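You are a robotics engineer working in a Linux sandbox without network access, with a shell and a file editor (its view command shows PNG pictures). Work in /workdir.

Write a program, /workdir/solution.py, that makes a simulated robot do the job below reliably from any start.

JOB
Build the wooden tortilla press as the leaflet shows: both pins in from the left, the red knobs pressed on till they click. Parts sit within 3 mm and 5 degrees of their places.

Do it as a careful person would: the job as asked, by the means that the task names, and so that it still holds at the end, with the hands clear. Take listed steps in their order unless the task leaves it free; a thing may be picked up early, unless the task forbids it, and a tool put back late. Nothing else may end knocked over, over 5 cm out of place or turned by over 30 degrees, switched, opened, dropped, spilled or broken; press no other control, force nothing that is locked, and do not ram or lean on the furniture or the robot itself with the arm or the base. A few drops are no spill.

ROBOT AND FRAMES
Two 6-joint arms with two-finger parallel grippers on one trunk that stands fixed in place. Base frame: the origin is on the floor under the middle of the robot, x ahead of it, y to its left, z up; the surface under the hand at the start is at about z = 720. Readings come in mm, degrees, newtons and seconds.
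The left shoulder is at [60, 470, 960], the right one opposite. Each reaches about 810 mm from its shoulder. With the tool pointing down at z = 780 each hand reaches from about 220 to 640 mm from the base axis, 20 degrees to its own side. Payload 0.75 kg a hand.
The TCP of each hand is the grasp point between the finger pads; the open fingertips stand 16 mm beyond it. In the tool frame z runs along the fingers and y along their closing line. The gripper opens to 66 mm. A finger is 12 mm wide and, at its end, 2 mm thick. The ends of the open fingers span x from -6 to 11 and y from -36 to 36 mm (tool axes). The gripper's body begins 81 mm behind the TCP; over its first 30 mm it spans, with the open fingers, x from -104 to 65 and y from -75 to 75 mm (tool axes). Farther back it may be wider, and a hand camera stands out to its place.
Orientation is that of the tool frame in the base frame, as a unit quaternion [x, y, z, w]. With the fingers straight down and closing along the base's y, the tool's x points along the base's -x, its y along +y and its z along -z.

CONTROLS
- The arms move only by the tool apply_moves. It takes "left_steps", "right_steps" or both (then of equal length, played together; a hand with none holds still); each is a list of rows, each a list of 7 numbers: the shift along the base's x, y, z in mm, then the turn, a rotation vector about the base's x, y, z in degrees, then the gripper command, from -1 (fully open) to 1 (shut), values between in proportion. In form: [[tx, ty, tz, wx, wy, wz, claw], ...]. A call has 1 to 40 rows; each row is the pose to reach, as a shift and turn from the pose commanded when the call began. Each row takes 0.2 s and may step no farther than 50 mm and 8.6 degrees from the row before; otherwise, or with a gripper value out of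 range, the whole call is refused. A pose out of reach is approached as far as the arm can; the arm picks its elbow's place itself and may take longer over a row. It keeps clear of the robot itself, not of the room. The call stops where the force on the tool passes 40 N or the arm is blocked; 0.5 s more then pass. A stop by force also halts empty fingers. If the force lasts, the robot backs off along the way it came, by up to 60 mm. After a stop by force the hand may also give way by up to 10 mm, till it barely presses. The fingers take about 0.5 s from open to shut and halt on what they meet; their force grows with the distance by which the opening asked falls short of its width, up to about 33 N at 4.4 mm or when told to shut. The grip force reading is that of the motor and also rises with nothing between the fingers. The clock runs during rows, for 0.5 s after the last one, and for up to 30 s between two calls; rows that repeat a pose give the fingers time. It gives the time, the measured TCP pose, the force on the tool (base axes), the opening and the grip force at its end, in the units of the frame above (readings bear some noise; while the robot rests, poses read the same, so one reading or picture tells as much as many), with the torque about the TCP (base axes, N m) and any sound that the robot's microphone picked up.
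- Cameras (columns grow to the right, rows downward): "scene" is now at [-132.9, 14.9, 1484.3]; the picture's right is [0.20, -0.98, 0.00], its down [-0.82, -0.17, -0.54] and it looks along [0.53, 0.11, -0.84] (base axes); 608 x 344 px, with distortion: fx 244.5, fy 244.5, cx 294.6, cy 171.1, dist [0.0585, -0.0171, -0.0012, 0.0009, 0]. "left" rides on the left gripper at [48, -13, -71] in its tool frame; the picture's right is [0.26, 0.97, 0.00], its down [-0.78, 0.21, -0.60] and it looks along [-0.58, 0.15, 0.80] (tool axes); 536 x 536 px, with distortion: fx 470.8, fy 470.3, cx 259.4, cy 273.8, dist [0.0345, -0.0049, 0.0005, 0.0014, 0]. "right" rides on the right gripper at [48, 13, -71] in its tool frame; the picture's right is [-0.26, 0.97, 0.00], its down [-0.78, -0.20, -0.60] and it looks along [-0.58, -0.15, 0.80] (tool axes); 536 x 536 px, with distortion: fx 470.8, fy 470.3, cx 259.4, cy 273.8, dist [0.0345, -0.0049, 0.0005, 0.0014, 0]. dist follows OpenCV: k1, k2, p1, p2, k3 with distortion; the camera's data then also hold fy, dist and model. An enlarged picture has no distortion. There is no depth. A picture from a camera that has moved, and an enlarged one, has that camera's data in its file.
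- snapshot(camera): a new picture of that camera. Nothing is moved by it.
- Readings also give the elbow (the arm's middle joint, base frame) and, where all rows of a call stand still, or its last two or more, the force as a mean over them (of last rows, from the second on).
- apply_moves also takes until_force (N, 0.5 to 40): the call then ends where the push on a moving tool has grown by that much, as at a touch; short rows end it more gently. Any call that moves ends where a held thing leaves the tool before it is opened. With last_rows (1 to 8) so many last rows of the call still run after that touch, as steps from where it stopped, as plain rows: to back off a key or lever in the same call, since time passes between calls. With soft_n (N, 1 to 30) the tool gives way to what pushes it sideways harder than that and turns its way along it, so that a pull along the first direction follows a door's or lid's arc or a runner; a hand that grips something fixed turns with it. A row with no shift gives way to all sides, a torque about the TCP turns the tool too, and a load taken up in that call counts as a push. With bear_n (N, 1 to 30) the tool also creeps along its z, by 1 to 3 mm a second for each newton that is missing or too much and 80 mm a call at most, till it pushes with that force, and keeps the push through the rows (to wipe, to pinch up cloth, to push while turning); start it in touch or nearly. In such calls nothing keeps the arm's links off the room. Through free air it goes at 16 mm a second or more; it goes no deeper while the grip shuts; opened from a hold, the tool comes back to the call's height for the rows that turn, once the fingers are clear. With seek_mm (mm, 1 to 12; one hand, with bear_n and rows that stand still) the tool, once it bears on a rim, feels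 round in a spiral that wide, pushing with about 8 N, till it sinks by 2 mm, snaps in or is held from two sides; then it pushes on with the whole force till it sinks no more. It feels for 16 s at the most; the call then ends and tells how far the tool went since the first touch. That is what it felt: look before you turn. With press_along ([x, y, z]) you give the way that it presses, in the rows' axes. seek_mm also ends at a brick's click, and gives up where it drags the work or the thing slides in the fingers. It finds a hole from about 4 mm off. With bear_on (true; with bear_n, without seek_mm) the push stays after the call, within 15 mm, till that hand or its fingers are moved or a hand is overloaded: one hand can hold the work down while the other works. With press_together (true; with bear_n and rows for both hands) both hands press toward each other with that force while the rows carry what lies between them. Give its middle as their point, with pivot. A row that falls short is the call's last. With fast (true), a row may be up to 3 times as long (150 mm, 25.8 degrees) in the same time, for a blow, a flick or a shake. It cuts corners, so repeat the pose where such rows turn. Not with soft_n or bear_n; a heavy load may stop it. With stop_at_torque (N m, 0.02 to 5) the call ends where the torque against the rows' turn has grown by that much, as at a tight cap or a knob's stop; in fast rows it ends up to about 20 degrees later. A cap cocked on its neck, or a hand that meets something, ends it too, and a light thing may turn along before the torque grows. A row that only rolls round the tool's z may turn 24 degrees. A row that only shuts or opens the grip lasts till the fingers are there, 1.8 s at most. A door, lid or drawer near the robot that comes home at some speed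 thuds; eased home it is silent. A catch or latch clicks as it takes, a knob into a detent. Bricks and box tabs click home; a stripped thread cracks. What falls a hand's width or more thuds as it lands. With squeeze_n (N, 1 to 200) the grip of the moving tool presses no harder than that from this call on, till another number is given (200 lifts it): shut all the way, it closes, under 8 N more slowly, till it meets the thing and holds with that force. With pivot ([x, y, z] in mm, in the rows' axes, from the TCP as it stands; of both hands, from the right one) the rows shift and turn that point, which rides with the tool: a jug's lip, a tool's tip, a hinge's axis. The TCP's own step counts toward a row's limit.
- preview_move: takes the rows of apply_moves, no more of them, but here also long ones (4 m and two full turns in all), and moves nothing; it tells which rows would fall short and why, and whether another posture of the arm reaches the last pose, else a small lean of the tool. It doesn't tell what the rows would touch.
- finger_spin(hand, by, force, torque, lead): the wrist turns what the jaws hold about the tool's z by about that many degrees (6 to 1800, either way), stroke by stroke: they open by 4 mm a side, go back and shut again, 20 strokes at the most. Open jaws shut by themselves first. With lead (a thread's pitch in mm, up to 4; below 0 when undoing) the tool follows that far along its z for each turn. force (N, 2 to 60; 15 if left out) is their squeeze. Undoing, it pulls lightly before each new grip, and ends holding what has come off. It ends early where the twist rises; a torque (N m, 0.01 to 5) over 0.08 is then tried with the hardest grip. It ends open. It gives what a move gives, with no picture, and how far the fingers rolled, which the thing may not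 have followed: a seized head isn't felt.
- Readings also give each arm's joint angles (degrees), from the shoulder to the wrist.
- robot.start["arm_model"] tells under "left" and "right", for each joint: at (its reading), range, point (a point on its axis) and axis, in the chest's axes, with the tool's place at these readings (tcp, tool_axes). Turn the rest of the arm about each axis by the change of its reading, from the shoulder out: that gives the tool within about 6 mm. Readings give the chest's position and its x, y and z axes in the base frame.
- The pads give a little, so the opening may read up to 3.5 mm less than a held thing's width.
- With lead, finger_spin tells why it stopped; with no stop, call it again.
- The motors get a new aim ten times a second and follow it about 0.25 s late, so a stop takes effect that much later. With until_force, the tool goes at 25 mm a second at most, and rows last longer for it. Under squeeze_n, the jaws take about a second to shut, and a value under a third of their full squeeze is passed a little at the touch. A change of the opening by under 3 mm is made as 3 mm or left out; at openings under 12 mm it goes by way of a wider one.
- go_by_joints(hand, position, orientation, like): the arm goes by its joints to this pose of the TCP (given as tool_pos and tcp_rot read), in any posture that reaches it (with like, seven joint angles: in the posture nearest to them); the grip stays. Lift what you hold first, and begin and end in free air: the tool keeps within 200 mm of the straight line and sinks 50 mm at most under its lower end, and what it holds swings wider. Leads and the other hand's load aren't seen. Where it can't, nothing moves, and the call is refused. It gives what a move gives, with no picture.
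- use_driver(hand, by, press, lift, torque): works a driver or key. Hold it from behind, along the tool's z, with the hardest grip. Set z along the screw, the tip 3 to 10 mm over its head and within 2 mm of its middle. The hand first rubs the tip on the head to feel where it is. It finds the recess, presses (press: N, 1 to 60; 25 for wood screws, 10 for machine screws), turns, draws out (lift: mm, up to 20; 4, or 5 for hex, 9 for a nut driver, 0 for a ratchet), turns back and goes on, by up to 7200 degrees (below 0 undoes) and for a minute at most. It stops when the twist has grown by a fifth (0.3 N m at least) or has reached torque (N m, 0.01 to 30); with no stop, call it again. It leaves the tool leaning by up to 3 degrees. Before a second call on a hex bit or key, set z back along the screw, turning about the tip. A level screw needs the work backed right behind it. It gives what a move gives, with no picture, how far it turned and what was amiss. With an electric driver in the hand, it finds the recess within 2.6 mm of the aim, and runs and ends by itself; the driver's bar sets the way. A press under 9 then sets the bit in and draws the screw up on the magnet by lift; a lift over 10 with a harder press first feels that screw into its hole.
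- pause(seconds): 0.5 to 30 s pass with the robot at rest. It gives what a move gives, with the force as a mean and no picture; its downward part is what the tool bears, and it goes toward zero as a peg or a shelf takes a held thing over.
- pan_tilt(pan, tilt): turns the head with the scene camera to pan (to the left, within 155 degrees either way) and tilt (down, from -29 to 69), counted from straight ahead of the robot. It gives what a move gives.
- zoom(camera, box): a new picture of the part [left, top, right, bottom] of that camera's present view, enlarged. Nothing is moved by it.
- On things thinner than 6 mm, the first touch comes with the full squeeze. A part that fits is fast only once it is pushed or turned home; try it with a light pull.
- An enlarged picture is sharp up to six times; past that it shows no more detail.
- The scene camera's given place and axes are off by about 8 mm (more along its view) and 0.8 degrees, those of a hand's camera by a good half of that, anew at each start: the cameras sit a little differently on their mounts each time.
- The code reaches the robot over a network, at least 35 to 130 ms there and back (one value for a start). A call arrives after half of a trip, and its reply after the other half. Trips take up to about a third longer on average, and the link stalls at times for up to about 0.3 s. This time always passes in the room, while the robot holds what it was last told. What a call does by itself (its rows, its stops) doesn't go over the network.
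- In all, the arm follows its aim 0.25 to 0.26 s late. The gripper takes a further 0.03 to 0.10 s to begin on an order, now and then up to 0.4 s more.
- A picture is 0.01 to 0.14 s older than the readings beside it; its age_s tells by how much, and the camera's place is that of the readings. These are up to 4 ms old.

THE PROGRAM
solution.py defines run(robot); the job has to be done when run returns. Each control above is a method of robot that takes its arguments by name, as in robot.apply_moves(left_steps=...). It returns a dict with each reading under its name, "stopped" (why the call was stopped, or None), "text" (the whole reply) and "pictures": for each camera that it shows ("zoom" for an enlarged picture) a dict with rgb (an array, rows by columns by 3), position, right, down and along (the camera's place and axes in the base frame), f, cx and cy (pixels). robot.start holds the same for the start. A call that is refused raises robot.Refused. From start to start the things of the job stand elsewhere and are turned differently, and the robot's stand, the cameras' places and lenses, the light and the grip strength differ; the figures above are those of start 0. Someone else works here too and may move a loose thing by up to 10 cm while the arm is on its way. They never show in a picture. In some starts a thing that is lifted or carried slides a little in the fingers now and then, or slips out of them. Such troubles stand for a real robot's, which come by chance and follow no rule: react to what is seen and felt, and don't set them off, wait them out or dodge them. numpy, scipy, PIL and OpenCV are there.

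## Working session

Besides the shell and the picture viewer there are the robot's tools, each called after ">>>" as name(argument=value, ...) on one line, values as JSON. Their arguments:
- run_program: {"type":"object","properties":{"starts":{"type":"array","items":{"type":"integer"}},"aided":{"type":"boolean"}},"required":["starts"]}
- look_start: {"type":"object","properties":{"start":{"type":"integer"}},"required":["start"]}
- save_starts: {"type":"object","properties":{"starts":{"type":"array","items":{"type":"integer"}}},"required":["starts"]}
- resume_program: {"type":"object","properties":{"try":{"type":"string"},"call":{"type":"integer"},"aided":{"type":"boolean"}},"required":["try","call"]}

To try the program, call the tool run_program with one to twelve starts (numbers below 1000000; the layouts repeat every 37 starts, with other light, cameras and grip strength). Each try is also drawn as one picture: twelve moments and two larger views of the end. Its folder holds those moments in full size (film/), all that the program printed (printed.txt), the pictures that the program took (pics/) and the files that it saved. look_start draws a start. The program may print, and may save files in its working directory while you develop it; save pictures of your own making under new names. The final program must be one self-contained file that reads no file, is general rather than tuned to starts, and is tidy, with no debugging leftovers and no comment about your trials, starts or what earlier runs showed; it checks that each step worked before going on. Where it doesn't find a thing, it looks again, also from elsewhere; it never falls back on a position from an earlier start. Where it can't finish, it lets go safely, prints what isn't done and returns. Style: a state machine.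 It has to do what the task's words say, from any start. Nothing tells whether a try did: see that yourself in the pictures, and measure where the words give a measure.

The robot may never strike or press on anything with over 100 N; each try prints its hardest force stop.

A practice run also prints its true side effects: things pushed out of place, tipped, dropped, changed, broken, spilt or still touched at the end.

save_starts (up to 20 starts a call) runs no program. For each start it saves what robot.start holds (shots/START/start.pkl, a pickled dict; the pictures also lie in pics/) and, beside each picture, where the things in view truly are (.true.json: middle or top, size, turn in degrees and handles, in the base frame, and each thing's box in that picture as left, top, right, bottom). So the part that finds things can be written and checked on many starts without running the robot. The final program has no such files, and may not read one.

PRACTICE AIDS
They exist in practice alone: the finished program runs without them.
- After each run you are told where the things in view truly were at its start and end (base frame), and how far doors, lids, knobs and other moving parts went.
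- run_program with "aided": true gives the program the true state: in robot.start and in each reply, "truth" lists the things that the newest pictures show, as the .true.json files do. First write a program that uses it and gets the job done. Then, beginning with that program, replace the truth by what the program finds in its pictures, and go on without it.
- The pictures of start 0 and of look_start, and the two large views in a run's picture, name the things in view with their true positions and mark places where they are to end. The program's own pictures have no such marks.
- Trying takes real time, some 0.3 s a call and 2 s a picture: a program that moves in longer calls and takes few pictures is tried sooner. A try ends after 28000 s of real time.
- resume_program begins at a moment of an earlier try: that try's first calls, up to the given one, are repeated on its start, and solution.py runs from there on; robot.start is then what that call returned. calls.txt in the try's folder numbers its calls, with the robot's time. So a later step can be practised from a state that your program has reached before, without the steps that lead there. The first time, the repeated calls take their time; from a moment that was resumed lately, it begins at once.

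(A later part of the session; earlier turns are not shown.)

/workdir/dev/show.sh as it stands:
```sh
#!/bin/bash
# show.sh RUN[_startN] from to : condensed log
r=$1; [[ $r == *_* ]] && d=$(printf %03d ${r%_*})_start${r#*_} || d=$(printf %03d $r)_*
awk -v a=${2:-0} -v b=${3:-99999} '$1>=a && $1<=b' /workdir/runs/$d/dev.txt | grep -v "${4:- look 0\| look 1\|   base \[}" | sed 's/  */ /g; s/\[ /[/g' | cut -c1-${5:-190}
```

```bash
cd /workdir; cat src/c_vision.py src/d_search.py
```

```text
# ------------------------------------------------------------------------------------------------ pictures

def picture_pose(picture):
    T = np.eye(4)
    axes = np.array([picture[key] for key in ("right", "down", "along")], float)
    T[:3, :3] = Rotation.from_matrix(axes.T).as_matrix()
    T[:3, 3] = picture["position"]
    return T


def band(value, low, high, soft):
    return np.clip(np.minimum(value - low, high - value) / soft + 0.5, 0, 1)


class View:
    """An undistorted picture; `pose` is the best estimate of where its camera stood."""

    def __init__(self, picture, camera):
        self.camera, self.pose = camera, picture_pose(picture)
        self.rgb = np.asarray(picture["rgb"], np.uint8)
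        self.focus, self.centre = picture["f"], np.array([picture["cx"], picture["cy"]])
        self.size = np.array(self.rgb.shape[1::-1])
        self.tone = cv2.GaussianBlur(np.sqrt(self.rgb.astype(np.float32) / 255 + 0.02), (0, 0), 0.7)
        self.maps = {}

    def project(self, points):
        local = carry(inv(self.pose), points)
        return local[..., :2] / np.maximum(local[..., 2:], 1.0) * self.focus + self.centre

    def inside(self, pixels, border=4):
        return np.all((pixels > border) & (pixels < self.size - 1 - border), axis=-1)

    def normals(self, points, tangents):
        along = self.project(points + 0.1 * tangents) - self.project(points)
        return unit(along[:, ::-1] * (-1, 1))

    def scale(self, point):
        """Pixels to the mm at a point."""
        return self.focus / max(carry(inv(self.pose), point)[2], 20.0)

    def slopes(self, points, normals):
        """How far the points' pixels move along their normals for each part of a twist of the points."""
        local = carry(inv(self.pose), points)
        push = np.c_[normals, -np.sum(normals * local[:, :2], axis=1) / local[:, 2]] * (self.focus / local[:, 2:])
        push = push @ self.pose[:3, :3].T
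        return np.hstack([push, np.cross(points, push)])

    def edges(self, pixels, normals, ridges, reach):
        """How far along each normal the best edge or drawn line lies, and how much it is to be trusted."""
        steps = np.arange(-np.ceil(reach) - 2, np.ceil(reach) + 2.01, 0.5)
        profile = 0
        for aside in (-1.5, 0, 1.5):
            at = pixels[:, None] + steps[:, None] * normals[:, None] + aside * (normals[:, ::-1] * (1, -1))[:, None]
            tones = cv2.remap(self.tone, at.astype(np.float32), None, cv2.INTER_LINEAR, borderMode=cv2.BORDER_REPLICATE)
            profile = profile + tones / 3
        strength = length(profile[:, 4:-2] - profile[:, 2:-4])
        troughs = profile[ridges, 6:] + profile[ridges, :-6] - 2 * profile[ridges, 3:-3]
        strength[ridges] = troughs.mean(axis=2).clip(min=0)
        steps = steps[4:-4]
        before, here, after = strength[:, :-2], strength[:, 1:-1], strength[:, 2:]
        merit = np.sqrt(here) * (here >= before) * (here >= after) * np.exp(-0.5 * (steps / reach) ** 2)
        rows, best = np.arange(len(pixels)), merit.argmax(axis=1)
        before, here, after = before[rows, best], here[rows, best], after[rows, best]
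        curvature = np.minimum(before - 2 * here + after, -1e-9)
        offsets = steps[best] + np.clip(0.25 * (before - after) / curvature, -0.5, 0.5)
        return offsets, (merit[rows, best] > 0) * here**4 / (here**4 + 0.014**4)

    def outlines(self, pixels, normals, shrink):
        """Between 0 and 1: whether an edge of the right direction passes within a few pixels of the shrunk picture."""
        level = int(np.clip(np.round(-2 * np.log2(shrink)), 0, 5))
        shrink = 2 ** (-level / 2)
        if level not in self.maps:
            tone = cv2.resize(self.tone, None, fx=shrink, fy=shrink, interpolation=cv2.INTER_AREA)
            tone = cv2.GaussianBlur(tone, (0, 0), 1.0)
            gx, gy = cv2.Sobel(tone, -1, 1, 0) / 8, cv2.Sobel(tone, -1, 0, 1) / 8
            xx, xy, yy = (gx * gx).sum(axis=2), (gx * gy).sum(axis=2), (gy * gy).sum(axis=2)
            shares = [(xx * np.cos(a) ** 2 + xy * np.sin(2 * a) + yy * np.sin(a) ** 2) / (xx + yy + 1e-4)
                      for a in np.arange(12) * np.pi / 12]
            self.maps[level] = np.array([cv2.GaussianBlur(share**4, (0, 0), 1.0) for share in shares], np.float32)
        table = self.maps[level]
        turn = np.rint(np.arctan2(normals[..., 1], normals[..., 0]) * 12 / np.pi).astype(int) % 12
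        column, row = np.moveaxis(((pixels + 0.5) * shrink).astype(int), -1, 0)
        return table[turn, row.clip(0, table.shape[1] - 1), column.clip(0, table.shape[2] - 1)]

    def colours(self, pixels, colour):
        """Between 0 and 1: whether the pixels have the named colour."""
        if colour not in self.maps:
            smooth = cv2.GaussianBlur(self.rgb.astype(np.float32) / 255, (0, 0), 1.0)
            hue, saturation, value = cv2.split(cv2.cvtColor(smooth, cv2.COLOR_RGB2HSV))
            hue = (hue + 180) % 360 - 180
            self.maps[colour] = {
                "brown": lambda: band(hue, 16, 31, 4) * band(saturation, 0.36, 2, 0.1) * band(value, 0.12, 2, 0.06),
                "maroon": lambda: (band(hue, -10, 18.5, 4) * band(saturation, 0.33, 2, 0.1)
                                   * band(value, 0.06, 0.8, 0.06)),
                "red": lambda: band(hue, -20, 12, 6) * band(saturation, 0.5, 2, 0.1) * band(value, 0.25, 2, 0.1),
                "pale": lambda: band(hue, 27, 65, 6) * band(saturation, 0.12, 2, 0.06),
                "green": lambda: band(hue, 85, 160, 10) * band(saturation, 0.3, 2, 0.1),
                "dark": lambda: (band(value / np.percentile(value, 75), -1, 0.66, 0.12)
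                                 * band(saturation, -1, 0.55, 0.1)),
                "black": lambda: band(value, -1, 0.3, 0.1)}[colour]()
        column, row = np.moveaxis((pixels + 0.5).astype(int), -1, 0)
        return self.maps[colour][row.clip(0, self.size[1] - 1), column.clip(0, self.size[0] - 1)]

    def align(self, points, normals, doubt):
        """The small rigid motion, within the covariance `doubt`, that lays the samples best on edges."""
        middle, every = points.mean(axis=0), max(1, len(points) // 220)
        points, normals = points[::every], normals[::every]
        slopes = self.slopes(points, normals) @ twist_map(pose(middle))
        metric, prior, random = slopes.T @ slopes / len(points), np.linalg.inv(doubt), np.random.default_rng(0)
        count = int(np.clip(40 * np.sqrt(np.linalg.det(np.eye(6) + doubt @ metric / 4)), 200, 12000))
        guesses = np.vstack([np.zeros(6), random.multivariate_normal(np.zeros(6), 1.7 * doubt, count)])
        for shrink, scatter in ((0.35 if count > 3000 else 0.5, 3.5), (0.5, 2.0), (0.7, 1.2), (1.0, 0.7), (1.0, 0.7)):
            merit = -0.002 * np.sum(guesses @ prior * guesses, axis=1)
            for part in np.array_split(np.arange(len(guesses)), len(guesses) // 1000 + 1):
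                shifts, turns = guesses[part, None, :3], guesses[part, None, 3:] * DEGREE
                pixels = self.project(points + shifts + np.cross(turns, points - middle))
                merit[part] += np.mean(self.inside(pixels, 0) * (self.outlines(pixels, normals, shrink) - 0.15), axis=1)
            best = guesses[np.argsort(-merit)[:max(6, len(guesses) // 60)]]
            near = np.linalg.inv(prior + metric / scatter**2 * 3)
            steps = random.multivariate_normal(np.zeros(6), (near + near.T) / 2, 40 * len(best))
            guesses = np.vstack([best, best.repeat(40, axis=0) + steps])
        return pose(middle + best[0, :3], best[0, 3:]) @ pose(-middle)


# ------------------------------------------------------------------------------------------------ what is believed

def spread(shift, turn):
    """Standard deviations of a pose, each of the two parts given as one number or three."""
    return np.r_[np.broadcast_to(shift, 3), np.broadcast_to(turn, 3)].astype(float)


class Body:
    """A frame that rides on a parent frame, with a shape or without. Its six errors are in its own axes."""

    errors = 6

    def __init__(self, kind=None, parent=None, local=np.eye(4)):
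        self.kind, self.parent, self.local, self.slot = kind, parent, local, None
        self.known = True

    @property
    def pose(self):
        return self.local if self.parent is None else self.parent.pose @ self.local

    @property
    def at(self):
        return self.pose[:3, 3]

    def motion(self, size):
        """The twist that each of the filter's errors gives this frame."""
        G = np.zeros((6, size)) if self.parent is None else self.parent.motion(size)
        if self.slot is not None:
            G[:, self.slot] = twist_map(self.pose)
        return G

    def nudge(self, by):
        self.local = self.local @ pose(by[:3], by[3:])

    @property
    def middle(self):
        return carry(self.pose, SHAPES[self.kind].middle)

    @property
    def root(self):
        return self if self.parent is None else self.parent.root

    def rides_on(self, other):
        return self is other or (self.parent is not None and self.parent.rides_on(other))


class Linkage(Body):
    """The tool's pose by an arm's joints, whose errors are the joints' offsets, their sag and the shoulder's place."""

    errors = 12
    SPREAD = np.array([1.5, 1.5, 1.5, 2.2, 2.2, 2.2, 0.8, 0.8, 0.8, 2, 2, 2])

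    def __init__(self, side):
        super().__init__()
        self.side, self.local, self.q, self.cached = side, np.zeros(12), np.zeros(6), (None, None)

    def solve(self, q):
        """The true tool pose at these readings, and its twist for each error."""
        frames, axes, tool = links(self.side, q)
        loads = np.cross(tool[:3, 3] - frames[:, :3, 3], -Z)
        bends = np.zeros((6, 9))
        bends[:, :6] = np.eye(6)
        bends[[1, 2, 4], [6, 7, 8]] = np.sum(loads * axes, axis=1)[[1, 2, 4]] / (500, 300, 150)
        frames, axes, tool = links(self.side, q + bends @ self.local[:9])
        twists = np.vstack([np.cross(frames[:, :3, 3], axes).T, axes.T]) * DEGREE
        return shifted(tool, self.local[9:]), np.hstack([twists @ bends, np.eye(6, 3)])

    def solved(self):
        key = self.q.tobytes() + self.local.tobytes()
        if key != self.cached[0]:
            self.cached = (key, self.solve(self.q))
        return self.cached[1]

    @property
    def pose(self):
        return self.solved()[0]

    def motion(self, size):
        G = np.zeros((6, size))
        G[:, self.slot] = self.solved()[1]
        return G

    def nudge(self, by):
        self.local = self.local + by


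class Belief:
    """A Kalman filter over the errors of all bodies, updated with the edges found in pictures."""

    def __init__(self):
        self.bodies, self.cov = [], np.zeros((0, 0))

    def add(self, body, deviations=None):
        self.bodies.append(body)
        if deviations is not None:
            body.slot = slice(len(self.cov), len(self.cov) + body.errors)
            self.cov = np.pad(self.cov, (0, body.errors))
            self.loosen(body, deviations)
        return body

    def loosen(self, body, deviations, frame=None):
        """Adds to the doubt about a body, in its own axes or in those of a frame."""
        root = np.diag(deviations)
        if frame is not None:
            root = np.linalg.solve(twist_map(body.pose), twist_map(frame) * deviations)
        self.cov[body.slot, body.slot] += root @ root.T

    def fade(self, body, share, deviations):
        """Keeps only a share of what is known about an error that wanders about zero."""
        body.local = blend(np.eye(4), body.local, share)
        self.cov[body.slot] *= share
        self.cov[:, body.slot] *= share
        self.loosen(body, deviations * np.sqrt(1 - share**2))

    def put(self, body, parent, T, deviations, frame=None):
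        """Starts afresh with a body, at the pose T and riding on the parent."""
        body.parent, body.local, body.known = parent, inv(parent.pose) @ T, True
        self.cov[body.slot], self.cov[:, body.slot] = 0, 0
        self.loosen(body, deviations, frame)

    def save(self):
        return [(body.parent, body.local, body.known) for body in self.bodies], self.cov.copy()

    def restore(self, saved):
        for body, state in zip(self.bodies, saved[0]):
            body.parent, body.local, body.known = state
        self.cov = saved[1].copy()

    def doubt(self, body, other, point):
        """Covariance of the shift (mm) of a point of a body, and of its turn (degrees), against another body."""
        G = np.linalg.solve(twist_map(pose(point)), body.motion(len(self.cov)) - other.motion(len(self.cov)))
        return G @ self.cov @ G.T

    def solids(self, without=()):
        return [body for body in self.bodies if body.kind and body.known and body not in without]

    def hidden(self, view, points):
        """Which points other bodies hide in a view. The robot's parts are modelled roughly and get a margin."""
        hidden = np.zeros(len(points), bool)
        for body in self.solids():
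            back = inv(body.pose)
            margin = {"finger": 1.0, "knuckle": 1.5, "left": 3.0, "right": 3.0, "forearm": 5.0}.get(body.kind, 0.0)
            eye = carry(back, view.pose[:3, 3])
            if not margin or SHAPES[body.kind].gap(eye[None]) > margin:
                hidden |= SHAPES[body.kind].hides(eye, carry(back, points), margin)
        return hidden

    def visible(self, view, bodies):
        """For each body the indices of the edge samples that the view should show."""
        facing = {}
        for body in bodies:
            if body.kind == "finger" and body.parent is not view.camera.parent:
                continue
            points, chosen = SHAPES[body.kind].contour(carry(inv(body.pose), view.pose[:3, 3]))
            points = carry(body.pose, points)
            ahead = carry(inv(view.pose), points)[:, 2] > 30
            chosen = np.flatnonzero(chosen & ahead & view.inside(view.project(points)))
            facing[body] = (chosen, points[chosen])
        if not facing:
            return {}
        hidden = self.hidden(view, np.vstack([points for _, points in facing.values()]))
        hidden = dict(zip(facing, np.split(hidden, np.cumsum([len(chosen) for chosen, _ in facing.values()])[:-1])))
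        shown = {body: chosen if body.kind == "finger" else chosen[~hidden[body]]
                 for body, (chosen, _) in facing.items()}
        return {body: chosen for body, chosen in shown.items() if len(chosen) >= 6}

    @staticmethod
    def samples(view, body, chosen):
        shape, T = SHAPES[body.kind], body.pose
        points = carry(T, shape.contour(carry(inv(T), view.pose[:3, 3]))[0][chosen])
        return points, view.project(points), view.normals(points, shape.tangents[chosen] @ T[:3, :3].T)

    def rough_alignment(self, view, shown, scope):
        """A coarse match of the whole picture; what rides in a hand or is much in doubt is matched by itself."""
        groups, motions = {}, {}
        for body in shown:
            leader = body
            while leader.parent is not None and (leader.slot is None or np.diag(self.cov)[leader.slot].max() < 2):
                leader = leader.parent
            if body.kind != "finger":
                groups.setdefault(leader, []).append(body)
        for group in groups.values():
            points, _, normals = map(np.vstack, zip(*(self.samples(view, body, shown[body]) for body in group)))
            doubt = self.doubt(max(group, key=lambda body: len(shown[body])), view.camera, points.mean(axis=0))
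            motion = view.align(points, normals, scope**2 * doubt + np.diag(spread(0.6, 0.2) ** 2))
            motions.update(dict.fromkeys(group, motion))
        return motions

    def evidence(self, view, body, chosen, reach, motion=None):
        """The information that a view holds on a body's twist against the camera, and the share of edges found."""
        points, pixels, normals = self.samples(view, body, chosen)
        shape, middle = SHAPES[body.kind], points.mean(axis=0)
        start = pixels if motion is None else view.project(carry(motion, points))
        offsets, trust = view.edges(start, normals, shape.ridges[chosen], reach)
        scale = view.scale(middle)
        noise = np.hypot(0.6, 0.15 * scale)
        density = min(1.0, shape.step * scale / 4)
        weights = trust / (1 + (offsets / max(reach / 3, noise)) ** 2) ** 2 * density / noise**2
        slopes = view.slopes(points, normals)
        information = slopes.T @ (slopes * weights[:, None])
        pull = slopes.T @ (weights * (offsets + np.sum((start - pixels) * normals, axis=1)))
        # However many samples there are, the model and the lens allow only so much precision.
        floor = twist_map(pose(middle)) * spread(0.12, 0.12 / DEGREE / max(length(points - middle).mean(), 5))
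        temper = np.linalg.inv(np.eye(6) + information @ floor @ floor.T)
        return temper @ information, temper @ pull, np.mean(trust * (np.abs(offsets) < 1.2 * noise + 0.4))

    def fit(self, views, bodies, scopes=(1.0,)):
        """Fits all errors to the views, after coarse matches within these shares of the doubt.

        Gives, for each view and body, the count of samples and the share of them that was found.
        """
        size = len(self.cov)
        prior, moved = np.linalg.inv(self.cov), np.zeros(size)
        shown, found = {}, {}
        for turn, reach in enumerate((4, 5, 4) * len(scopes) + (3, 2.5, 2, 2)):
            information, pull, found = prior.copy(), -prior @ moved, {}
            scope = scopes[turn // 3] if turn % 3 == 0 and turn // 3 < len(scopes) else 0
            for view in views:
                view.pose = view.camera.pose
                if turn == 0 or turn % 3 == 1:
                    shown[view] = self.visible(view, bodies)
                motions = self.rough_alignment(view, shown[view], scope) if scope else {}
                for body, chosen in shown[view].items():
                    local, drive, share = self.evidence(view, body, chosen, reach, motions.get(body))
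                    G = body.motion(size) - view.camera.motion(size)
                    information += G.T @ local @ G
                    pull += G.T @ drive
                    found[view, body] = (len(chosen), share)
            step = np.linalg.solve(information, pull)
            moved += step
            for body in self.bodies:
                if body.slot is not None:
                    body.nudge(step[body.slot])
        cov = np.linalg.inv(information)
        self.cov = (cov + cov.T) / 2
        for view in views:
            view.pose = view.camera.pose
        return found


# ------------------------------------------------------------------------------------------------ searching for a thing

def grid(low, high, step):
    lines = [np.linspace(a, b, int(round((b - a) / step)) + 1) for a, b in zip(low, high)]
    return np.stack(np.meshgrid(*lines, indexing="ij"), axis=-1).reshape(-1, len(low))


PATCHES = {
    "block": {"brown": grid((-12, -7, 4), (12, 7, 40), 12)},
    "post": {"brown": grid((-12, -11, 4), (12, 11, 76), 18)},
    "bar": {"maroon": grid((-47, -11, 0), (47, 11, 0), 11)},
    "lid": {"pale": grid((-88, -76, 12), (58, 76, 12), 36)},
    "lever": {"pale": grid((-108, -6, 0), (40, 6, 0), 12), "green": grid((56, -6, 0), (108, 6, 0), 12)},
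    "base": {"pale": grid((-110, -75, -4), (110, 75, -4), 40), "red": grid((-120, -52, -13.6), (-120, 52, -13.6), 13)},
    "pin": {"dark": grid((-5, 3, -5), (5, 11, 5), 5)},
    "knob": {"red": grid((-5, -15, -5), (5, -4, 5), 5)},
    "finger": {"black": grid((-1, 3, -20), (7, 3, 10), 5)}}


class Search:
    """Rates guesses at a body's pose by the edges and colours in some views; what others hide counts for nothing."""

    CELL = 4

    def __init__(self, belief, views, without, coarse):
        self.views, self.coarse = views, coarse
        self.depths = {view: self.depth_map(belief, view, without) for view in views}

    def depth_map(self, belief, view, without):
        columns, rows = (np.arange(self.CELL / 2, size + self.CELL, self.CELL) for size in view.size)
        pixels = np.stack(np.meshgrid(columns, rows), axis=-1)
        rays = unit(np.c_[(pixels.reshape(-1, 2) - view.centre) / view.focus, np.ones(len(rows) * len(columns))])
        depth = np.full(len(rays), np.inf)
        for body in belief.solids(without):
            if body.kind != "board":
                camera = inv(body.pose) @ view.pose
                depth = np.minimum(depth, SHAPES[body.kind].cast(camera[:3, 3], rays @ camera[:3, :3].T))
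        return cv2.erode(depth.reshape(len(rows), len(columns)).astype(np.float32), np.ones((2, 2)))

    def shows(self, view, points):
        pixels = view.project(points)
        column, row = np.moveaxis((pixels.clip(0, view.size - 1) / self.CELL).astype(int), -1, 0)
        return pixels, view.inside(pixels) & (length(points - view.pose[:3, 3]) < self.depths[view][row, column] + 8)

    def tinted(self, kind, points):
        """Which points could lie inside a thing of this kind, by their colour in the views that show them."""
        support, doubt = np.zeros(len(points)), np.zeros(len(points))
        for view in self.views:
            pixels, shown = self.shows(view, points)
            match = np.max([view.colours(pixels + aside, colour)
                            for colour in PATCHES[kind] for aside in grid((-4, -4), (4, 4), 4)], axis=0)
            support, doubt = support + shown * match, doubt + shown * (1 - match)
        return (support > 0.5) & (doubt < 0.5 * support)

    def rate(self, kind, T, shifts):
        """For the pose T moved by each shift: the evidence for it, and how many views' worth of it is in sight."""
        shape, merit, seen = SHAPES[kind], np.zeros(len(shifts)), np.zeros(len(shifts))
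        cells = np.floor((shifts - shifts.min(axis=0)) / 60)
        for cell in np.unique(cells, axis=0):
            group = np.flatnonzero((cells == cell).all(axis=1))
            middle = shifts[group].mean(axis=0)
            here, aside = shifted(T, middle), (shifts[group] - middle)[:, None]
            for view in self.views:
                eye = carry(inv(here), view.pose[:3, 3])
                points, chosen = shape.contour(eye)
                chosen = np.flatnonzero(chosen)
                chosen = chosen[::max(1, len(chosen) // 90)]
                chosen = chosen[~shape.hides(eye, points[chosen])]
                if not len(chosen):
                    continue
                points = carry(here, points[chosen])
                normals = view.normals(points, shape.tangents[chosen] @ here[:3, :3].T)
                pixels, shown = self.shows(view, points + aside)
                outline = view.outlines(pixels, normals, 1.5 / (self.coarse * view.scale(points.mean(axis=0))))
                merit[group] += np.mean(shown * (outline - 0.25), axis=1)
                seen[group] += shown.mean(axis=1)
                for colour, patch in PATCHES[kind].items():
                    pixels, shown = self.shows(view, carry(here, patch) + aside)
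                    merit[group] += np.mean(shown * (view.colours(pixels, colour) - 0.7), axis=1) / len(PATCHES[kind])
        return merit, seen

    def weigh(self, body, share):
        """The same for a fitted body, with the share of its edges that the fit has found."""
        merit, seen = (value[0] for value in self.rate(body.kind, body.pose, np.zeros((1, 3))))
        return merit + (share - 0.6) * seen, seen
```

```bash
cd /workdir/dev; cat > /tmp/m.py <<'E'
import cv2,numpy as np
ims=[cv2.imread(f'/tmp/heavy/037_start85/ov/{t}.jpg') for t in ('0521_097','0527_108')]
w=max(i.shape[1] for i in ims)
cv2.imwrite('/tmp/m.png',np.vstack([np.pad(i,((0,0),(0,w-i.shape[1]),(0,0))) for i in ims]))
E
python3 /tmp/m.py; grep -l "base is not to be seen" ../runs/*/dev.txt ../runs/*/printed.txt; cat ../runs/037_start85/printed.txt; cat ../runs/037_start85/calls.txt | sed -n 500,506p | cut -c1-300
```

```text
../runs/018_start1/dev.txt
../runs/020_start1/dev.txt
../runs/037_start85/dev.txt
../runs/018_start1/printed.txt
../runs/020_start1/printed.txt
../runs/037_start85/printed.txt
mate (hinge pin): the pin is not to be seen in the hand
mate (lever): the base is not to be seen
mate (lever pin): the base is not to be seen
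pick (lever): the base is not to be seen
500 815.9 s zoom
501 816.0 s zoom
502 821.8 s apply_moves
503 821.9 s zoom
504 822.1 s zoom
505 822.2 s zoom
506 852.8 s apply_moves
```

View /tmp/m.png

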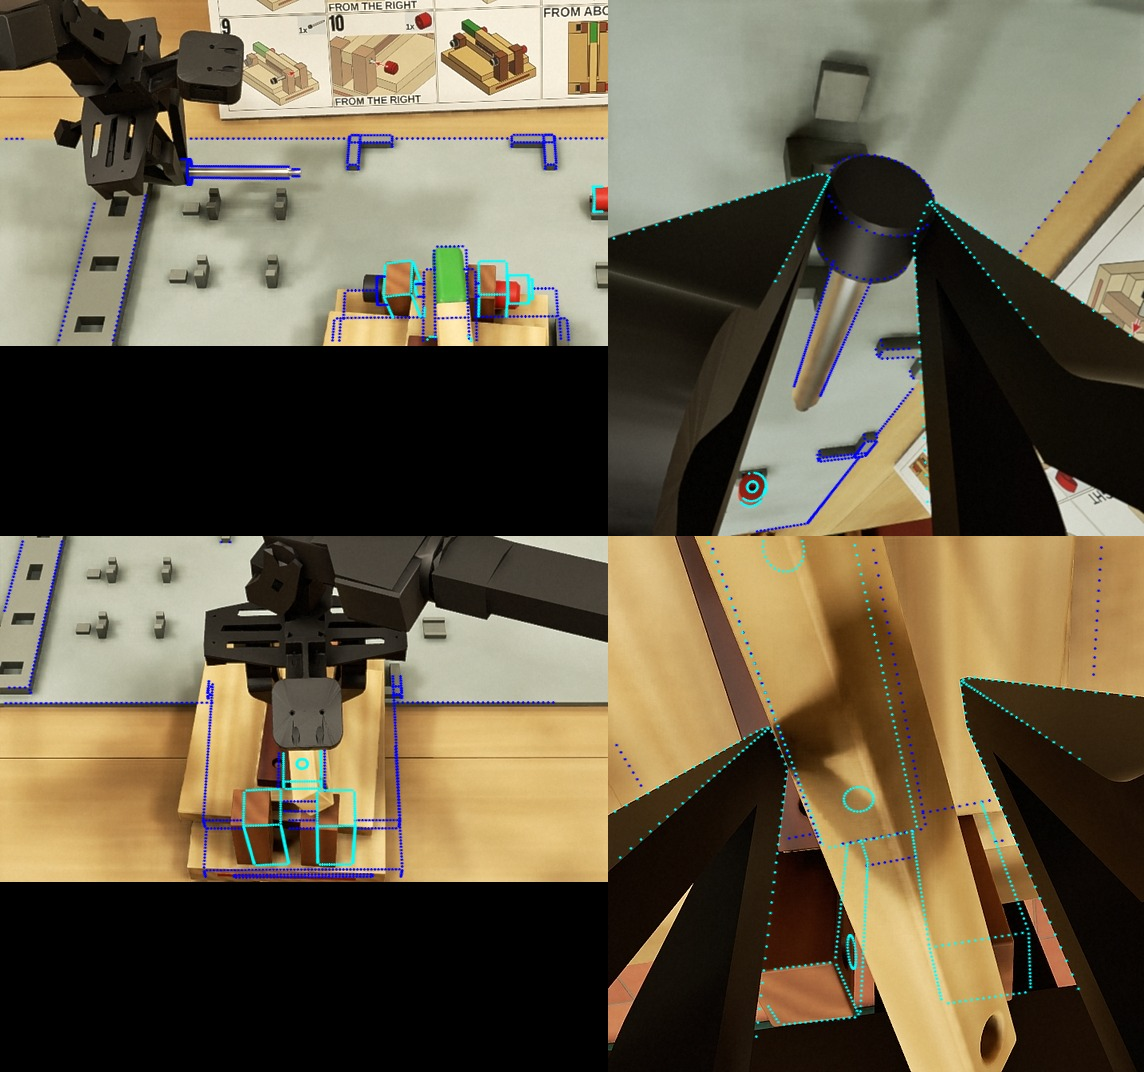

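```bash
cd /workdir/runs; for d in 02[4-9]_* 03*; do [ -f $d/printed.txt ] && echo "$d $(wc -l < $d/calls.txt) | $(tr '\n' ';' < $d/printed.txt | cut -c1-260)"; done
```

```text
024_start1 999 | return_base (lever knob): a pose is out of the left arm's reach;return_base (lever knob): a pose is out of the left arm's reach;return_base (lever knob): a pose is out of the left arm's reach;return_base (lever knob): a pose is out of the left arm's reach;retu
025_start1 762 | The tortilla press is built.;
026_start2 178 | 
026_start3 613 | mate (lever): the right arm cannot reach along its line;mate (lever): a pose is out of the right arm's reach;pick (lever pin): no grasp suits the pin;pick (lever pin): no grasp suits the pin;pick (lever pin): no grasp suits the pin;pick (lever pin): no grasp s
027_start0 21 | 
027_start10 21 | the right camera does not show its fingers well;
027_start11 21 | 
027_start12 21 | 
027_start2 21 | 
027_start3 21 | 
027_start4 21 | 
027_start5 21 | 
027_start6 21 | 
027_start7 21 | 
027_start8 21 | the right camera does not show its fingers well;
027_start9 21 | 
028_start10 105 | 
028_start5 417 | mate (right lever post): the post does not go in;mate (right lever post): the post is not where it was let go;pick (left lever post): no grasp suits the post;pick (left lever post): no post is to be found;pick (left lever post): no post is to be found;
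029_start0 487 | mate (hinge pin): the pin is not to be seen in the hand;mate (hinge pin): the pin is not to be seen in the hand;mate (hinge pin): the pin is not to be seen in the hand;mate (hinge pin): the pin is not to be seen in the hand;
029_start10 691 | mate (hinge pin): the pin is not to be seen in the hand;mate (hinge knob): the knob is not where it was let go;mate (hinge knob): the knob has shifted in the fingers;mate (hinge pin): the pin does not go in;
029_start11 422 | mate (lid): the lid has shifted in the fingers;mate (hinge pin): the pin is not to be seen in the hand;mate (hinge pin): the pin is not to be seen in the hand;mate (hinge pin): the pin is not to be seen in the hand;mate (hinge pin): the pin is not to be seen i
029_start13 519 | mate (hinge pin): the pin is not to be seen in the hand;mate (hinge pin): the pin is not where it was let go;mate (hinge pin): the pin does not go in;
029_start18 560 | mate (pressure bar): the left hand met something on its way;mate (pressure bar): the bar has slipped from the fingers;mate (lever pin): the pin is not to be seen in the hand;mate (lever pin): the pin is not to be seen in the hand;mate (lever pin): the pin is n
029_start3 281 | mate (lid): the lid has shifted in the fingers;mate (lid): the lid has shifted in the fingers;set_aside (lid): there is no place to set the lid down;set_aside (lid): there is no place to set the lid down;
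029_start5 489 | mate (hinge pin): the pin is not to be seen in the hand;mate (hinge pin): the pin is not to be seen in the hand;mate (hinge pin): the pin is not to be seen in the hand;mate (hinge pin): the pin is not to be seen in the hand;
029_start6 734 | mate (hinge pin): the pin is not to be seen in the hand;mate (hinge pin): the pin is not to be seen in the hand;
034_start44 898 | mate (hinge knob): the knob is not to be seen in the hand;The tortilla press is built.;
034_start45 1178 | true_up (lever knob): the bar is not where it was put;
034_start53 960 | The tortilla press is built.;
034_start78 1046 | pick (pressure bar): the left hand met something;
034_start79 922 | Not done: left lever post;
035_start20 1124 | 
035_start21 917 | The tortilla press is built.;
035_start22 968 | The tortilla press is built.;
035_start23 792 | The tortilla press is built.;
035_start24 830 | The tortilla press is built.;
035_start25 1295 | The tortilla press is built.;
035_start26 1092 | The tortilla press is built.;
035_start27 855 | The tortilla press is built.;
035_start28 773 | The tortilla press is built.;
035_start29 778 | The tortilla press is built.;
036_start20 1181 | The tortilla press is built.;
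037_start57 976 | The tortilla press is built.;
037_start62 932 | mate (lever pin): the pin has shifted in the fingers;The tortilla press is built.;
037_start74 1083 | mate (left hinge block): the block does not go in;The tortilla press is built.;
037_start75 1106 | The tortilla press is built.;
037_start77 965 | The tortilla press is built.;
037_start82 919 | The tortilla press is built.;
037_start84 572 | mate (lever): the lever has slipped from the fingers;pick (lever): the bar is not where it was put;mate (pressure bar): the bar is not to be seen in the hand;mate (pressure bar): the bar is not to be seen in the hand;mate (pressure bar): the bar is not to be s
037_start85 527 | mate (hinge pin): the pin is not to be seen in the hand;mate (lever): the base is not to be seen;mate (lever pin): the base is not to be seen;pick (lever): the base is not to be seen;
037_start87 1075 | mate (right lever post): the post does not go in;mate (right lever post): the post does not go in;mate (right lever post): the post does not go in;The tortilla press is built.;
037_start88 1031 | mate (lid): the lid has shifted in the fingers;The tortilla press is built.;
037_start91 1009 | The tortilla press is built.;
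037_start92 903 | The tortilla press is built.;
```

```bash
cd /workdir; cat src/g_grasps.py
```

```text
# ------------------------------------------------------------------------------------------------ planning grasps

# Where a part can be pinched: the closing axis, the width, the point between the pads, and how poor a hold that is.
GRIPS = {"block": [(X, 32, (0, 0, 28), 0), (Y, 22, (0, 0, 28), 0.5), (Z, 58, (0, 0, 15), 3),
                   (X, 32, (0, 0, 8), 6), (Y, 22, (0, 0, 8), 6)],
         "post": [(X, 32, (0, 0, 52), 0), (Y, 30, (0, 0, 48), 0.3)],
         "lid": [(Y, 40, (-11, 0, 29), 0)],
         "bar": [(Y, 32, (0, 0, 0), 0), (Y, 32, (22, 0, 0), 1.5), (Y, 32, (42, 0, 0), 6), (Z, 14, (0, 0, 0), 1)],
         "lever": [(Y, 24, (0, 0, 0), 0), (Z, 24, (0, 0, 0), 1)],
         "pin": [(X, 22, (0, 8, 0), 0), (X, 10, (0, -25, 0), 2)],
         "knob": [(X, 22, (0, -10, 0), 0), (Y, 19, (0, -9.5, 0), 2)]}
# A loose part may be met a little askew, so that the jaws turn it as they shut: the tool's turns about the vertical and
# about its own x, and their cost.
SKEWS = [(0, 0, 0), *((sign * yaw, sign * tilt, cost)
                      for yaw, tilt, cost in ((15, 0, 2.5), (30, 0, 6), (0, 10, 4)) for sign in (1, -1))]
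# The tool's angles round the closing axis, and their cost. Those in between serve at the edge of the reach.
ANGLES = [*((angle, 0) for angle in range(0, 360, 15)),
          *((angle + more, 3) for angle in range(45, 360, 90) for more in (-6, 6))]
LIFTS = [40 * Z, 18 * Z]
# The tool's rotations for a push with the fingertips, and for one with the flat of a finger, upright, from either side.
POKES = [pointing(heading, lean, roll)
         for heading in range(0, 360, 15) for lean in (10, 14, 18, 24, 32, 45, 58) for roll in range(0, 360, 15)]
FLATS = {side: [turned(-lean * Y, -23 * side * X) @ pointing(0, 0, roll)
                for lean in range(0, 50, 5) for roll in (0, 180)] for side in SIDES.values()}


class Grasp:
    """The tool's pose in a part's axes, the width between the pads, and how poor a hold it is."""

    def __init__(self, T, width, cost=0.0, family=None):
        self.pose, self.width, self.cost, self.family = T, width, cost, family


@functools.cache
def grasps(kind):
    found, seen = [], set()
    for (across, width, point, cost), sign, (angle, extra) in itertools.product(GRIPS[kind], (1, -1), ANGLES):
        T, along = pose(point), carry(pose(turn=angle * across), np.roll(across, 1))
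        T[:3, :3] = np.c_[np.cross(sign * across, along), sign * across, along]
        family = min(tuple((S @ T).round(2).ravel()) for S in SYMMETRIES[kind])
        if family not in seen:
            seen.add(family)
            found += [Grasp(T @ pose(depth * Z - FINGERTIP), width, cost + extra + (11 - depth) / 5, family)
                      for depth in (11, 8, 5.5, 3.5, 1.5)]
    return found


def standoff(kind, T):
    """How far the tool, at the pose T in a part's axes, has to draw back for the fingers to be well clear of it."""
    points = carry(inv(T), SHAPES[kind].skin)
    return max(35.0, FINGERTIP[2] + 12 - points[np.abs(points[:, 0] - FINGERTIP[0]) < 20, 2].min(initial=0))


class Stance(NamedTuple):
    """An arm at a part: the part's pose, the tool's pose, and how wide the jaws can open there."""
    cost: float
    arm: Arm
    grasp: Grasp
    part: np.ndarray
    tool: np.ndarray
    opening: float

    @property
    def price(self):
        return self.cost + self.grasp.cost


class Planner:
    """Finds grasps that suit a part both where it lies and where it has to go."""

    def __init__(self, rig, bench, part):
        self.bench, self.part, self.kind = bench, part, part.kind
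        self.clutter = rig.clutter([part, *(arm.tool for arm in rig.arms)])
        self.itself = Cluster([(part.kind, np.eye(4))])

    @staticmethod
    def effort(arm, T, offsets):
        lean = np.arccos(np.clip(-T[2, 2], -1, 1)) / DEGREE
        if lean > 72 or (strain := arm.strain(T)) == np.inf:
            return np.inf
        return (strain + arm.strain(shifted(T, offsets[0]))) / 2 + (lean / 50) ** 2

    def stance(self, arm, grasp, T, offsets, skews=SKEWS[:1], least=1.8):
        """The best way to have the part at the pose T, or at one that looks the same, and carry it by the offsets."""
        options, best = [], None
        for S, (yaw, tilt, penalty) in itertools.product(SYMMETRIES[self.kind], skews):
            askew = grasp.pose @ pose(10 * Z, yaw * (T @ S @ grasp.pose)[2, :3] + tilt * X) @ pose(-10 * Z)
            options.append((penalty + self.effort(arm, T @ S @ askew, offsets), T @ S, askew))
        for cost, part, askew in sorted(options, key=lambda option: option[0])[:8]:
            tool, back = part @ askew, standoff(self.kind, askew)
            if cost >= (best.cost if best else np.inf) or arm.strain(tool @ pose(-back * Z)) == np.inf:
                continue
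            for play in (14, 8) if np.allclose(askew, grasp.pose) else (30, 20):
                opening = min(grasp.width + play, WIDE_OPEN)
                opened, shut = empty_hand(arm.name, opening), empty_hand(arm.name, grasp.width)
                checks = [(self.clutter, opened, tool), (self.itself, opened, askew),
                          *((self.clutter, opened, tool @ pose(-share * back * Z)) for share in (0.4, 1)),
                          *((self.clutter, shut, shifted(tool, offset)) for offset in (0 * Z, *offsets))]
                room = 30.0
                for cluster, hand, where in checks:
                    room = min(room, cluster.clearance(hand, where)) if room >= least else room
                total = cost + 0.6 * max(6 - room, 0) + 2 * max(2 - room, 0)
                if room >= least and total < (best.cost if best else np.inf):
                    best = Stance(total, arm, grasp, part, tool, opening)
        return best

    def stances(self, arms, T, offsets, skews=SKEWS[:1], least=1.8):
        found = (self.stance(arm, grasp, T, offsets, skews, least) for arm in arms for grasp in grasps(self.kind))
        return {(stance.arm, stance.grasp): stance for stance in found if stance}

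    @staticmethod
    def blindness(stance, nose, way):
        """How badly the hand's camera sees the part's nose go in."""
        camera = stance.tool @ stance.arm.camera.local
        sight = unit(carry(stance.part, nose) - camera[:3, 3])
        return 2 * max(abs(sight @ way) - 0.6, 0) + 4 * (sight @ camera[:3, 2] < 0.87)

    def direct(self, picks, places, nose, way):
        """The cost and the stance at the pick of the best grasp that serves at both ends."""
        options = [(pick.price + places[key].cost + self.blindness(places[key], nose, way), pick)
                   for key, pick in picks.items() if key in places]
        return min(options, key=lambda option: option[0], default=(np.inf, None))

    def rests(self):
        """Poses in which the part could wait for another grasp, in its old place or on the table, and their cost."""
        board, rolls = self.bench.board, self.kind in ("pin", "knob")
        for T in (board.pose @ pose(place) for place in STOCK[self.kind] if self.kind not in ("block", "post")):
            if not self.bench.overlaps(self.part, T):
                yield T, 0.0
        for (x, y), up in itertools.product(((350, 190), (350, -190), (340, 330), (340, -330)), UPWARD[self.kind]):
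            for T in resting_poses(self.kind, up, 30):
                penalty = carry(T, SHAPES[self.kind].middle)[2] / 20 + (4 if rolls and up[2] else 0)
                T = shifted(T, (x, y + board.at[1], board.at[2] - BOARD_THICKNESS))
                if self.clutter.clearance(self.itself, shifted(T, 12 * Z)) > 10:
                    yield T, penalty

    def staged(self, picks, places):
        """The best way by a rest on the table: its cost, the stance at the pick and the stance at the rest."""
        def families(stances):
            found = {}
            for stance in sorted(stances, key=lambda stance: stance.price):
                found.setdefault((stance.arm, stance.grasp.family), []).append(stance)
            return list(found.values())[:24]

        def legs(groups, T):
            variants = [T @ S for S in SYMMETRIES[self.kind][::max(1, len(SYMMETRIES[self.kind]) // 8)]]
            efforts = [min(self.effort(group[0].arm, V @ group[0].grasp.pose, LIFTS) for V in variants)
                       for group in groups]
            return sorted(((group[0].price + effort, group) for group, effort in zip(groups, efforts)),
                          key=lambda leg: leg[0])

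        def checked(options, T):
            for stance in (stance for cost, group in options[:8] if cost < np.inf for stance in group):
                if rest := self.stance(stance.arm, stance.grasp, T, LIFTS):
                    return stance.price + rest.cost, stance, rest
            return np.inf, None, None

        picks, places, best = families(picks), families(places), (np.inf, None, None)
        options = []
        for T, penalty in self.rests():
            if picks and (first := legs(picks, T))[0][0] < np.inf:
                second = legs(places, T)
                options.append((penalty + first[0][0] + (second[0][0] if places else 0), penalty, T, first, second))
        for least, penalty, T, first, second in sorted(options, key=lambda option: option[0]):
            if least >= best[0]:
                break
            cost, pick, rest = checked(first, T)
            cost += penalty + (checked(second, T)[0] if places else 0)
            best = min(best, (cost, pick, rest), key=lambda option: option[0])
        return best


def touching(rig, arm, body, point, way, ahead, keep_off, rotations):
    """A tool pose in which shut fingers touch a body near a point, ready to push along `way` and go on by `ahead`."""
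    hand, target = empty_hand(arm.name, 0), Cluster([(body.kind, body.pose)])
    tools, options, best = [arm.tool for arm in rig.arms], [], (np.inf, None)
    clutter, fixed = rig.clutter(tools, keep_off, body), rig.clutter([*tools, body])
    for rotation in rotations:
        T = shifted(rotation, point - carry(rotation, FINGERTIP))
        if (square := rotation[:3, 2] @ way) > -0.13 and (strain := arm.strain(T)) < np.inf:
            options.append(((strain + arm.strain(shifted(T, ahead))) / 2 + 4 * (1 - square), T))
    for cost, T in sorted(options, key=lambda option: option[0]):
        if cost >= best[0]:
            break
        back = 0.0
        while back < 15 and (gap := target.clearance(hand, shifted(T, -back * way))) < -0.2:
            back -= gap
        T = shifted(T, -back * way)
        onward = [fixed.clearance(hand, shifted(T, ahead * k / 5)) for k in range(1, 6) if ahead.any()]
        room = min([clutter.clearance(hand, T), *onward])
        if back < 15 and room > 0.5 and clutter.clearance(hand, shifted(T, -6 * way)) > -1:
            best = min(best, (cost + back / 4 + 0.6 * max(8 - room, 0), T), key=lambda option: option[0])
    if best[1] is None:
        raise Trouble(f"the {arm.name} fingers cannot get at the {body.kind}")
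    return best[1]
```

```bash
cd /workdir; grep -n "size" src/b_shapes.py | head; cat dev/ed.py; grep -n "=====\|TROUBLE" runs/037_start87/dev.txt | sed -n 1,40p | cut -c1-120 | grep -n -i "post"; grep -n "plan lever" runs/037_start*/dev.txt | cut -c1-170
```

```text
86:        self.size = length(self.skin - self.middle).max()
103:        for normals, bounds, centre, size, radius in self.solids:
105:            near = np.flatnonzero(length(points + share[:, None] * rays - centre) < size + margin)
118:        for normals, bounds, centre, size, _ in self.solids:
119:            near = np.flatnonzero(length(np.cross(rays, centre - origins)) < size)
def sub(f,a,b):
    f='/workdir/src/'+f;s=open(f).read(); assert s.count(a)==1,(f,a,s.count(a)); open(f,'w').write(s.replace(a,b))
def cut(f,a,b,new):
    f='/workdir/src/'+f;s=open(f).read(); assert s.count(a)==1,(f,a,s.count(a)); i=s.index(a); j=s.index(b,i) if b else len(s); open(f,'w').write(s[:i]+new+s[j:])
11:100: 108   176 ===== pick right lever post 1 cpu 48
12:107: 116   196 ===== mate right lever post 1 cpu 55
13:143: 163   257   TROUBLE the post does not go in
14:144: 164   259 ===== next_step right lever post 1 cpu 64
15:146: 164   259 ===== mate right lever post 2 cpu 64
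16:182: 205   316   TROUBLE the post does not go in
17:183: 206   318 ===== next_step right lever post 2 cpu 78
18:185: 206   318 ===== mate right lever post 3 cpu 78
19:221: 248   376   TROUBLE the post does not go in
20:222: 249   378 ===== next_step right lever post 3 cpu 93
21:224: 249   378 ===== mate right lever post 4 cpu 93
22:252: 276   404 ===== next_step right lever post 4 cpu 99
23:254: 276   404 ===== pick left lever post 1 cpu 99
24:261: 284   422 ===== mate left lever post 1 cpu 102
25:289: 313   452 ===== next_step left lever post 1 cpu 108
runs/037_start57/dev.txt:381: 416   634   plan lever [ 579.7 -190.1  739.7] right cost 1.4+1.9 z [0.26, -0.01, -0.97] open 38 tip [0.4 0.  1.4]
runs/037_start62/dev.txt:387: 428   688   plan lever [ 585.2 -188.7  740.5] right cost 0.8+1.5 z [0.26, -0.02, -0.97] open 38 tip [ 0.9  0.  -3.4]
runs/037_start74/dev.txt:421: 506   750   plan lever [ 585.9 -189.9  740.7] right cost 1.0+1.5 z [0.26, -0.02, -0.97] open 38 tip [ 0.9  0.  -3.4]
runs/037_start75/dev.txt:400: 455   673   plan lever [ 588.7 -186.2  739.8] right cost 1.2+1.5 z [0.26, -0.01, -0.97] open 38 tip [ 0.9  0.  -3.4]
runs/037_start77/dev.txt:400: 456   681   plan lever [ 541.2 -183.7  738.1] right cost 2.4+1.1 z [-0.01, -0.02, -1.0] open 38 tip [0.  0.  5.5]
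runs/037_start82/dev.txt:376: 418   670   plan lever [ 587.9 -184.8  740.3] right cost 1.3+1.5 z [0.25, -0.02, -0.97] open 38 tip [ 0.9  0.  -3.4]
runs/037_start84/dev.txt:402: 467   710   plan lever [ 582.7 -238.6  738.6] right cost 1.2+1.9 z [0.26, -0.01, -0.97] open 38 tip [0.4 0.  1.4]
runs/037_start85/dev.txt:394: 430   694   plan lever [ 584.3 -182.1  737.4] right cost 1.2+1.5 z [0.25, -0.02, -0.97] open 38 tip [ 0.9  0.  -3.4]
runs/037_start85/dev.txt:483: 521   892   plan lever [362.6   9.4 819.7] right cost 1.4+1.1 z [0.08, -0.01, -1.0] open 38 tip [0.  0.  5.5]
runs/037_start87/dev.txt:506: 560   826   plan lever [ 587.4 -191.9  740.9] right cost 1.0+1.5 z [0.26, -0.02, -0.97] open 38 tip [ 0.9  0.  -3.4]
runs/037_start88/dev.txt:414: 447   675   plan lever [ 592.3 -183.4  740.3] right cost 0.8+1.5 z [0.5, -0.01, -0.87] open 38 tip [ 1.8  0.  -3. ]
runs/037_start91/dev.txt:379: 434   688   plan lever [ 589.3 -183.8  743.3] right cost 1.3+1.5 z [0.26, -0.02, -0.96] open 38 tip [ 0.9  0.  -3.4]
runs/037_start92/dev.txt:411: 437   756   plan lever [ 534.8 -235.7  741.1] right cost 1.4+1.1 z [-0.0, -0.01, -1.0] open 38 tip [0.  0.  5.5]
```

```bash
cd /workdir; dev/show.sh 37_87 116 206 " look 0\|   base \[" 150;  dev/show.sh 37_87 249 276 " look 0\|   base \[" 150
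```

```text
 116 196 ===== mate right lever post 1 cpu 55
 118 196 watch True nose [218.8 255.3 16.2] ang 73.8 sd [0.4 0.2 0.5 0.2 0.2 0.2] F [-0.5 0.3 -9.2] gap 30.8
 119 201 travel l [273.5 -26.3 823.4] miss 3.2 0.3 q [69. 44. 65. -7. 72. -19.]
 119 201 settle l 0 calls miss [-2. -0.8 2.7] ang 0.3 F [-7.9 21.2 -0.4]
 121 201 watch True nose [2.2 0.6 33.2] ang 0.5 sd [0.3 0.4 0.3 0.3 0.3 0.3] F [-7.9 21.2 -0.4] gap 30.8
 123 204 settle l 2 calls miss [0. 0.1 -0.9] ang 0.3 F [-7.9 20.8 0.4]
 125 204 watch True nose [0. -0. 18.9] ang 0.4 sd [0.3 0.3 0.3 0.3 0.3 0.2] F [-7.9 20.8 0.4] gap 30.8
 128 208 settle l 3 calls miss [-0.4 0. 0.1] ang 0.2 F [-4.2 14.4 1.2]
 130 211 press 2 calls l miss [0.3 -1.2 1.5] F [-6.1 14.2 2.7]
 131 212 press 1 calls l miss [0.5 -1.3 0.7] F [-7.4 19.3 1.9]
 133 212 watch True nose [-0.6 0.5 7.5] ang 0.6 sd [0.3 0.4 0.4 0.3 0.3 0.3] F [-7.4 19.3 1.9] gap 30.8
 134 214 press 1 calls l miss [0.4 0.5 -0.7] F [6.8 -20.3 -3.7]
 138 219 press 4 calls l miss [0.2 -0.1 -1.7] F [-6.4 14.7 9.1]
 140 219 watch True nose [-0.1 0.3 1.9] ang 0.4 sd [0.3 0.4 0.4 0.3 0.3 0.3] F [-6.4 14.7 9.1] gap 30.8
 145 226 press 4 calls l miss [0.3 0.2 -1.6] F [-6.2 16.1 8.1]
 147 226 watch True nose [-0.1 -0.1 1.9] ang 0.5 sd [0.3 0.4 0.4 0.3 0.3 0.3] F [-6.2 16.1 8.1] gap 30.8
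 153 240 press 4 calls l miss [0.2 0.1 -1.9] F [-5.9 16.5 7.4]
 155 240 watch True nose [-0.1 -0. 2.2] ang 0.4 sd [0.3 0.4 0.4 0.3 0.3 0.3] F [-5.9 16.5 7.4] gap 30.8
 160 254 press 3 calls l miss [0.1 -0.6 -2.4] F [-8.9 18.9 9.1]
 162 254 watch True nose [-0.2 0.1 2.5] ang 0.5 sd [0.3 0.4 0.4 0.3 0.3 0.3] F [-8.9 18.9 9.1] gap 30.8
 163 257 TROUBLE the post does not go in
 164 259 ===== next_step right lever post 1 cpu 64
 164 259 placed left hinge block [100.1 31.3 0.5] [0. -0.3 -0.1] misfit [0.5 0.3 0.3]
 164 259 ===== mate right lever post 2 cpu 64
 166 259 watch True nose [0. 1.2 34.5] ang 0.2 sd [0.2 0.3 0.3 0.3 0.3 0.2] F [0.3 1.2 -7.9] gap 30.8
 167 262 travel l [271.9 -26. 825.4] miss 0.5 0.1 q [69. 44. 64. -7. 73. -18.]
 167 262 settle l 0 calls miss [-0.5 -0.2 -0.4] ang 0.1 F [-0.8 3.1 -8.3]
 169 262 watch True nose [0.4 0.2 36.1] ang 0.2 sd [0.3 0.4 0.3 0.3 0.3 0.3] F [-0.8 3.1 -8.3] gap 30.8
 171 266 settle l 2 calls miss [-0.9 0. 0.3] ang 0.3 F [-0.6 2.5 4. ]
 173 266 watch True nose [0.7 -0.1 17.6] ang 0.2 sd [0.3 0.3 0.3 0.3 0.2 0.2] F [-0.6 2.5 4. ] gap 30.8
 174 270 settle l 1 calls miss [-0.1 -0.1 0.8] ang 0.2 F [1.6 -5.1 -7.2]
 175 271 press 1 calls l miss [0.5 -1.4 1.3] F [-7.4 16.7 2.3]
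 176 272 press 1 calls l miss [0.5 -1.5 1.5] F [-5.1 13.5 3.1]
 178 272 watch True nose [-0.7 0.5 6.8] ang 0.5 sd [0.3 0.4 0.4 0.3 0.3 0.3] F [-5.1 13.5 3.1] gap 30.8
 179 275 press 1 calls l miss [0. -0. 0.4] F [-2.3 3. 3.7]
 182 279 press 3 calls l miss [0.2 0.2 -2.5] F [-3.4 4.5 12.3]
 184 279 watch True nose [-0.1 -0. 2.5] ang 0.4 sd [0.3 0.4 0.4 0.3 0.3 0.3] F [-3.4 4.5 12.3] gap 30.8
 188 286 press 3 calls l miss [0.2 -0.2 -2.4] F [-2.3 5.3 11.9]
 190 286 watch True nose [-0.1 0.2 2.5] ang 0.4 sd [0.3 0.4 0.4 0.3 0.3 0.3] F [-2.3 5.3 11.9] gap 30.8
 195 299 press 3 calls l miss [0.5 -0.3 -2.3] F [-4.3 7.6 11.8]
 197 299 watch True nose [-0.4 0.1 2.5] ang 0.7 sd [0.3 0.4 0.4 0.3 0.3 0.3] F [-4.3 7.6 11.8] gap 30.8
 202 313 press 3 calls l miss [0.9 -1. -2.5] F [5.8 -18.3 1.3]
 204 313 watch True nose [-0.5 -0.2 2.6] ang 0.5 sd [0.3 0.4 0.4 0.3 0.3 0.3] F [5.8 -18.3 1.3] gap 30.8
 205 316 TROUBLE the post does not go in
 206 318 ===== next_step right lever post 2 cpu 78
 206 318 placed left hinge block [100.1 31.3 0.5] [0. -0.3 -0.1] misfit [0.5 0.3 0.3]
 206 318 ===== mate right lever post 3 cpu 78
 249 378 ===== next_step right lever post 3 cpu 93
 249 378 placed left hinge block [100.1 31.3 0.5] [0. -0.3 -0.1] misfit [0.5 0.3 0.3]
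 249 378 ===== mate right lever post 4 cpu 93
 251 378 watch True nose [1.3 -2.7 36.1] ang 0.6 sd [0.2 0.3 0.3 0.3 0.3 0.2] F [0.8 -0.2 -8.6] gap 30.8
 252 382 travel l [270.6 -22.3 825.3] miss 0.5 0.3 q [69. 44. 65. -8. 72. -19.]
 252 382 settle l 0 calls miss [-0.4 -0.4 0.3] ang 0.3 F [7.6 -17. -5.5]
 254 382 watch True nose [0.3 0.4 35.5] ang 0.5 sd [0.3 0.4 0.3 0.3 0.3 0.3] F [7.6 -17. -5.5] gap 30.8
 255 385 settle l 1 calls miss [0.2 0.7 -1.3] ang 0.1 F [0.1 -4.6 4.9]
 257 385 watch True nose [-0.3 -0.6 19. ] ang 0.2 sd [0.3 0.3 0.3 0.3 0.2 0.2] F [0.1 -4.6 4.9] gap 30.8
 261 390 settle l 4 calls miss [0.2 -0.7 0.4] ang 0.4 F [5.2 -15.5 -0.4]
 262 392 press 1 calls l miss [0.7 -0.4 0.6] F [-7.6 18.3 1.9]
 263 393 press 1 calls l miss [0.8 -0.5 0.4] F [-5.2 14.7 2.8]
 265 393 watch True nose [-0.7 0.4 7.7] ang 0.6 sd [0.3 0.4 0.3 0.3 0.3 0.3] F [-5.2 14.7 2.8] gap 30.8
 266 395 press 1 calls l miss [0.3 -0. 0.5] F [-7.1 15.1 2.3]
 270 400 press 4 calls l miss [0.1 0. -1.5] F [-8.6 20.4 8.9]
 272 400 watch True nose [0. 0.1 1.5] ang 0.8 sd [0.3 0.4 0.3 0.3 0.3 0.3] F [-8.6 20.4 8.9] gap 30.8
 273 402 grip l 46 -> 45.8
 276 404 released [-100.2 -27.6 2.3] [-0.5 0.2 0.2]
 276 404 ===== next_step right lever post 4 cpu 99
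 276 404 placed right lever post [-100.2 -27.6 2.3] [-0.5 0.2 0.2] misfit [2.3 0.3 0.6]
 276 404 ===== pick left lever post 1 cpu 99
 276 404 plan post [557.6 297.8 777.2] left cost 0.2+0.0 z [0.0, 0.0, -1.0] open 46 tip [0. -0. 41.]
```

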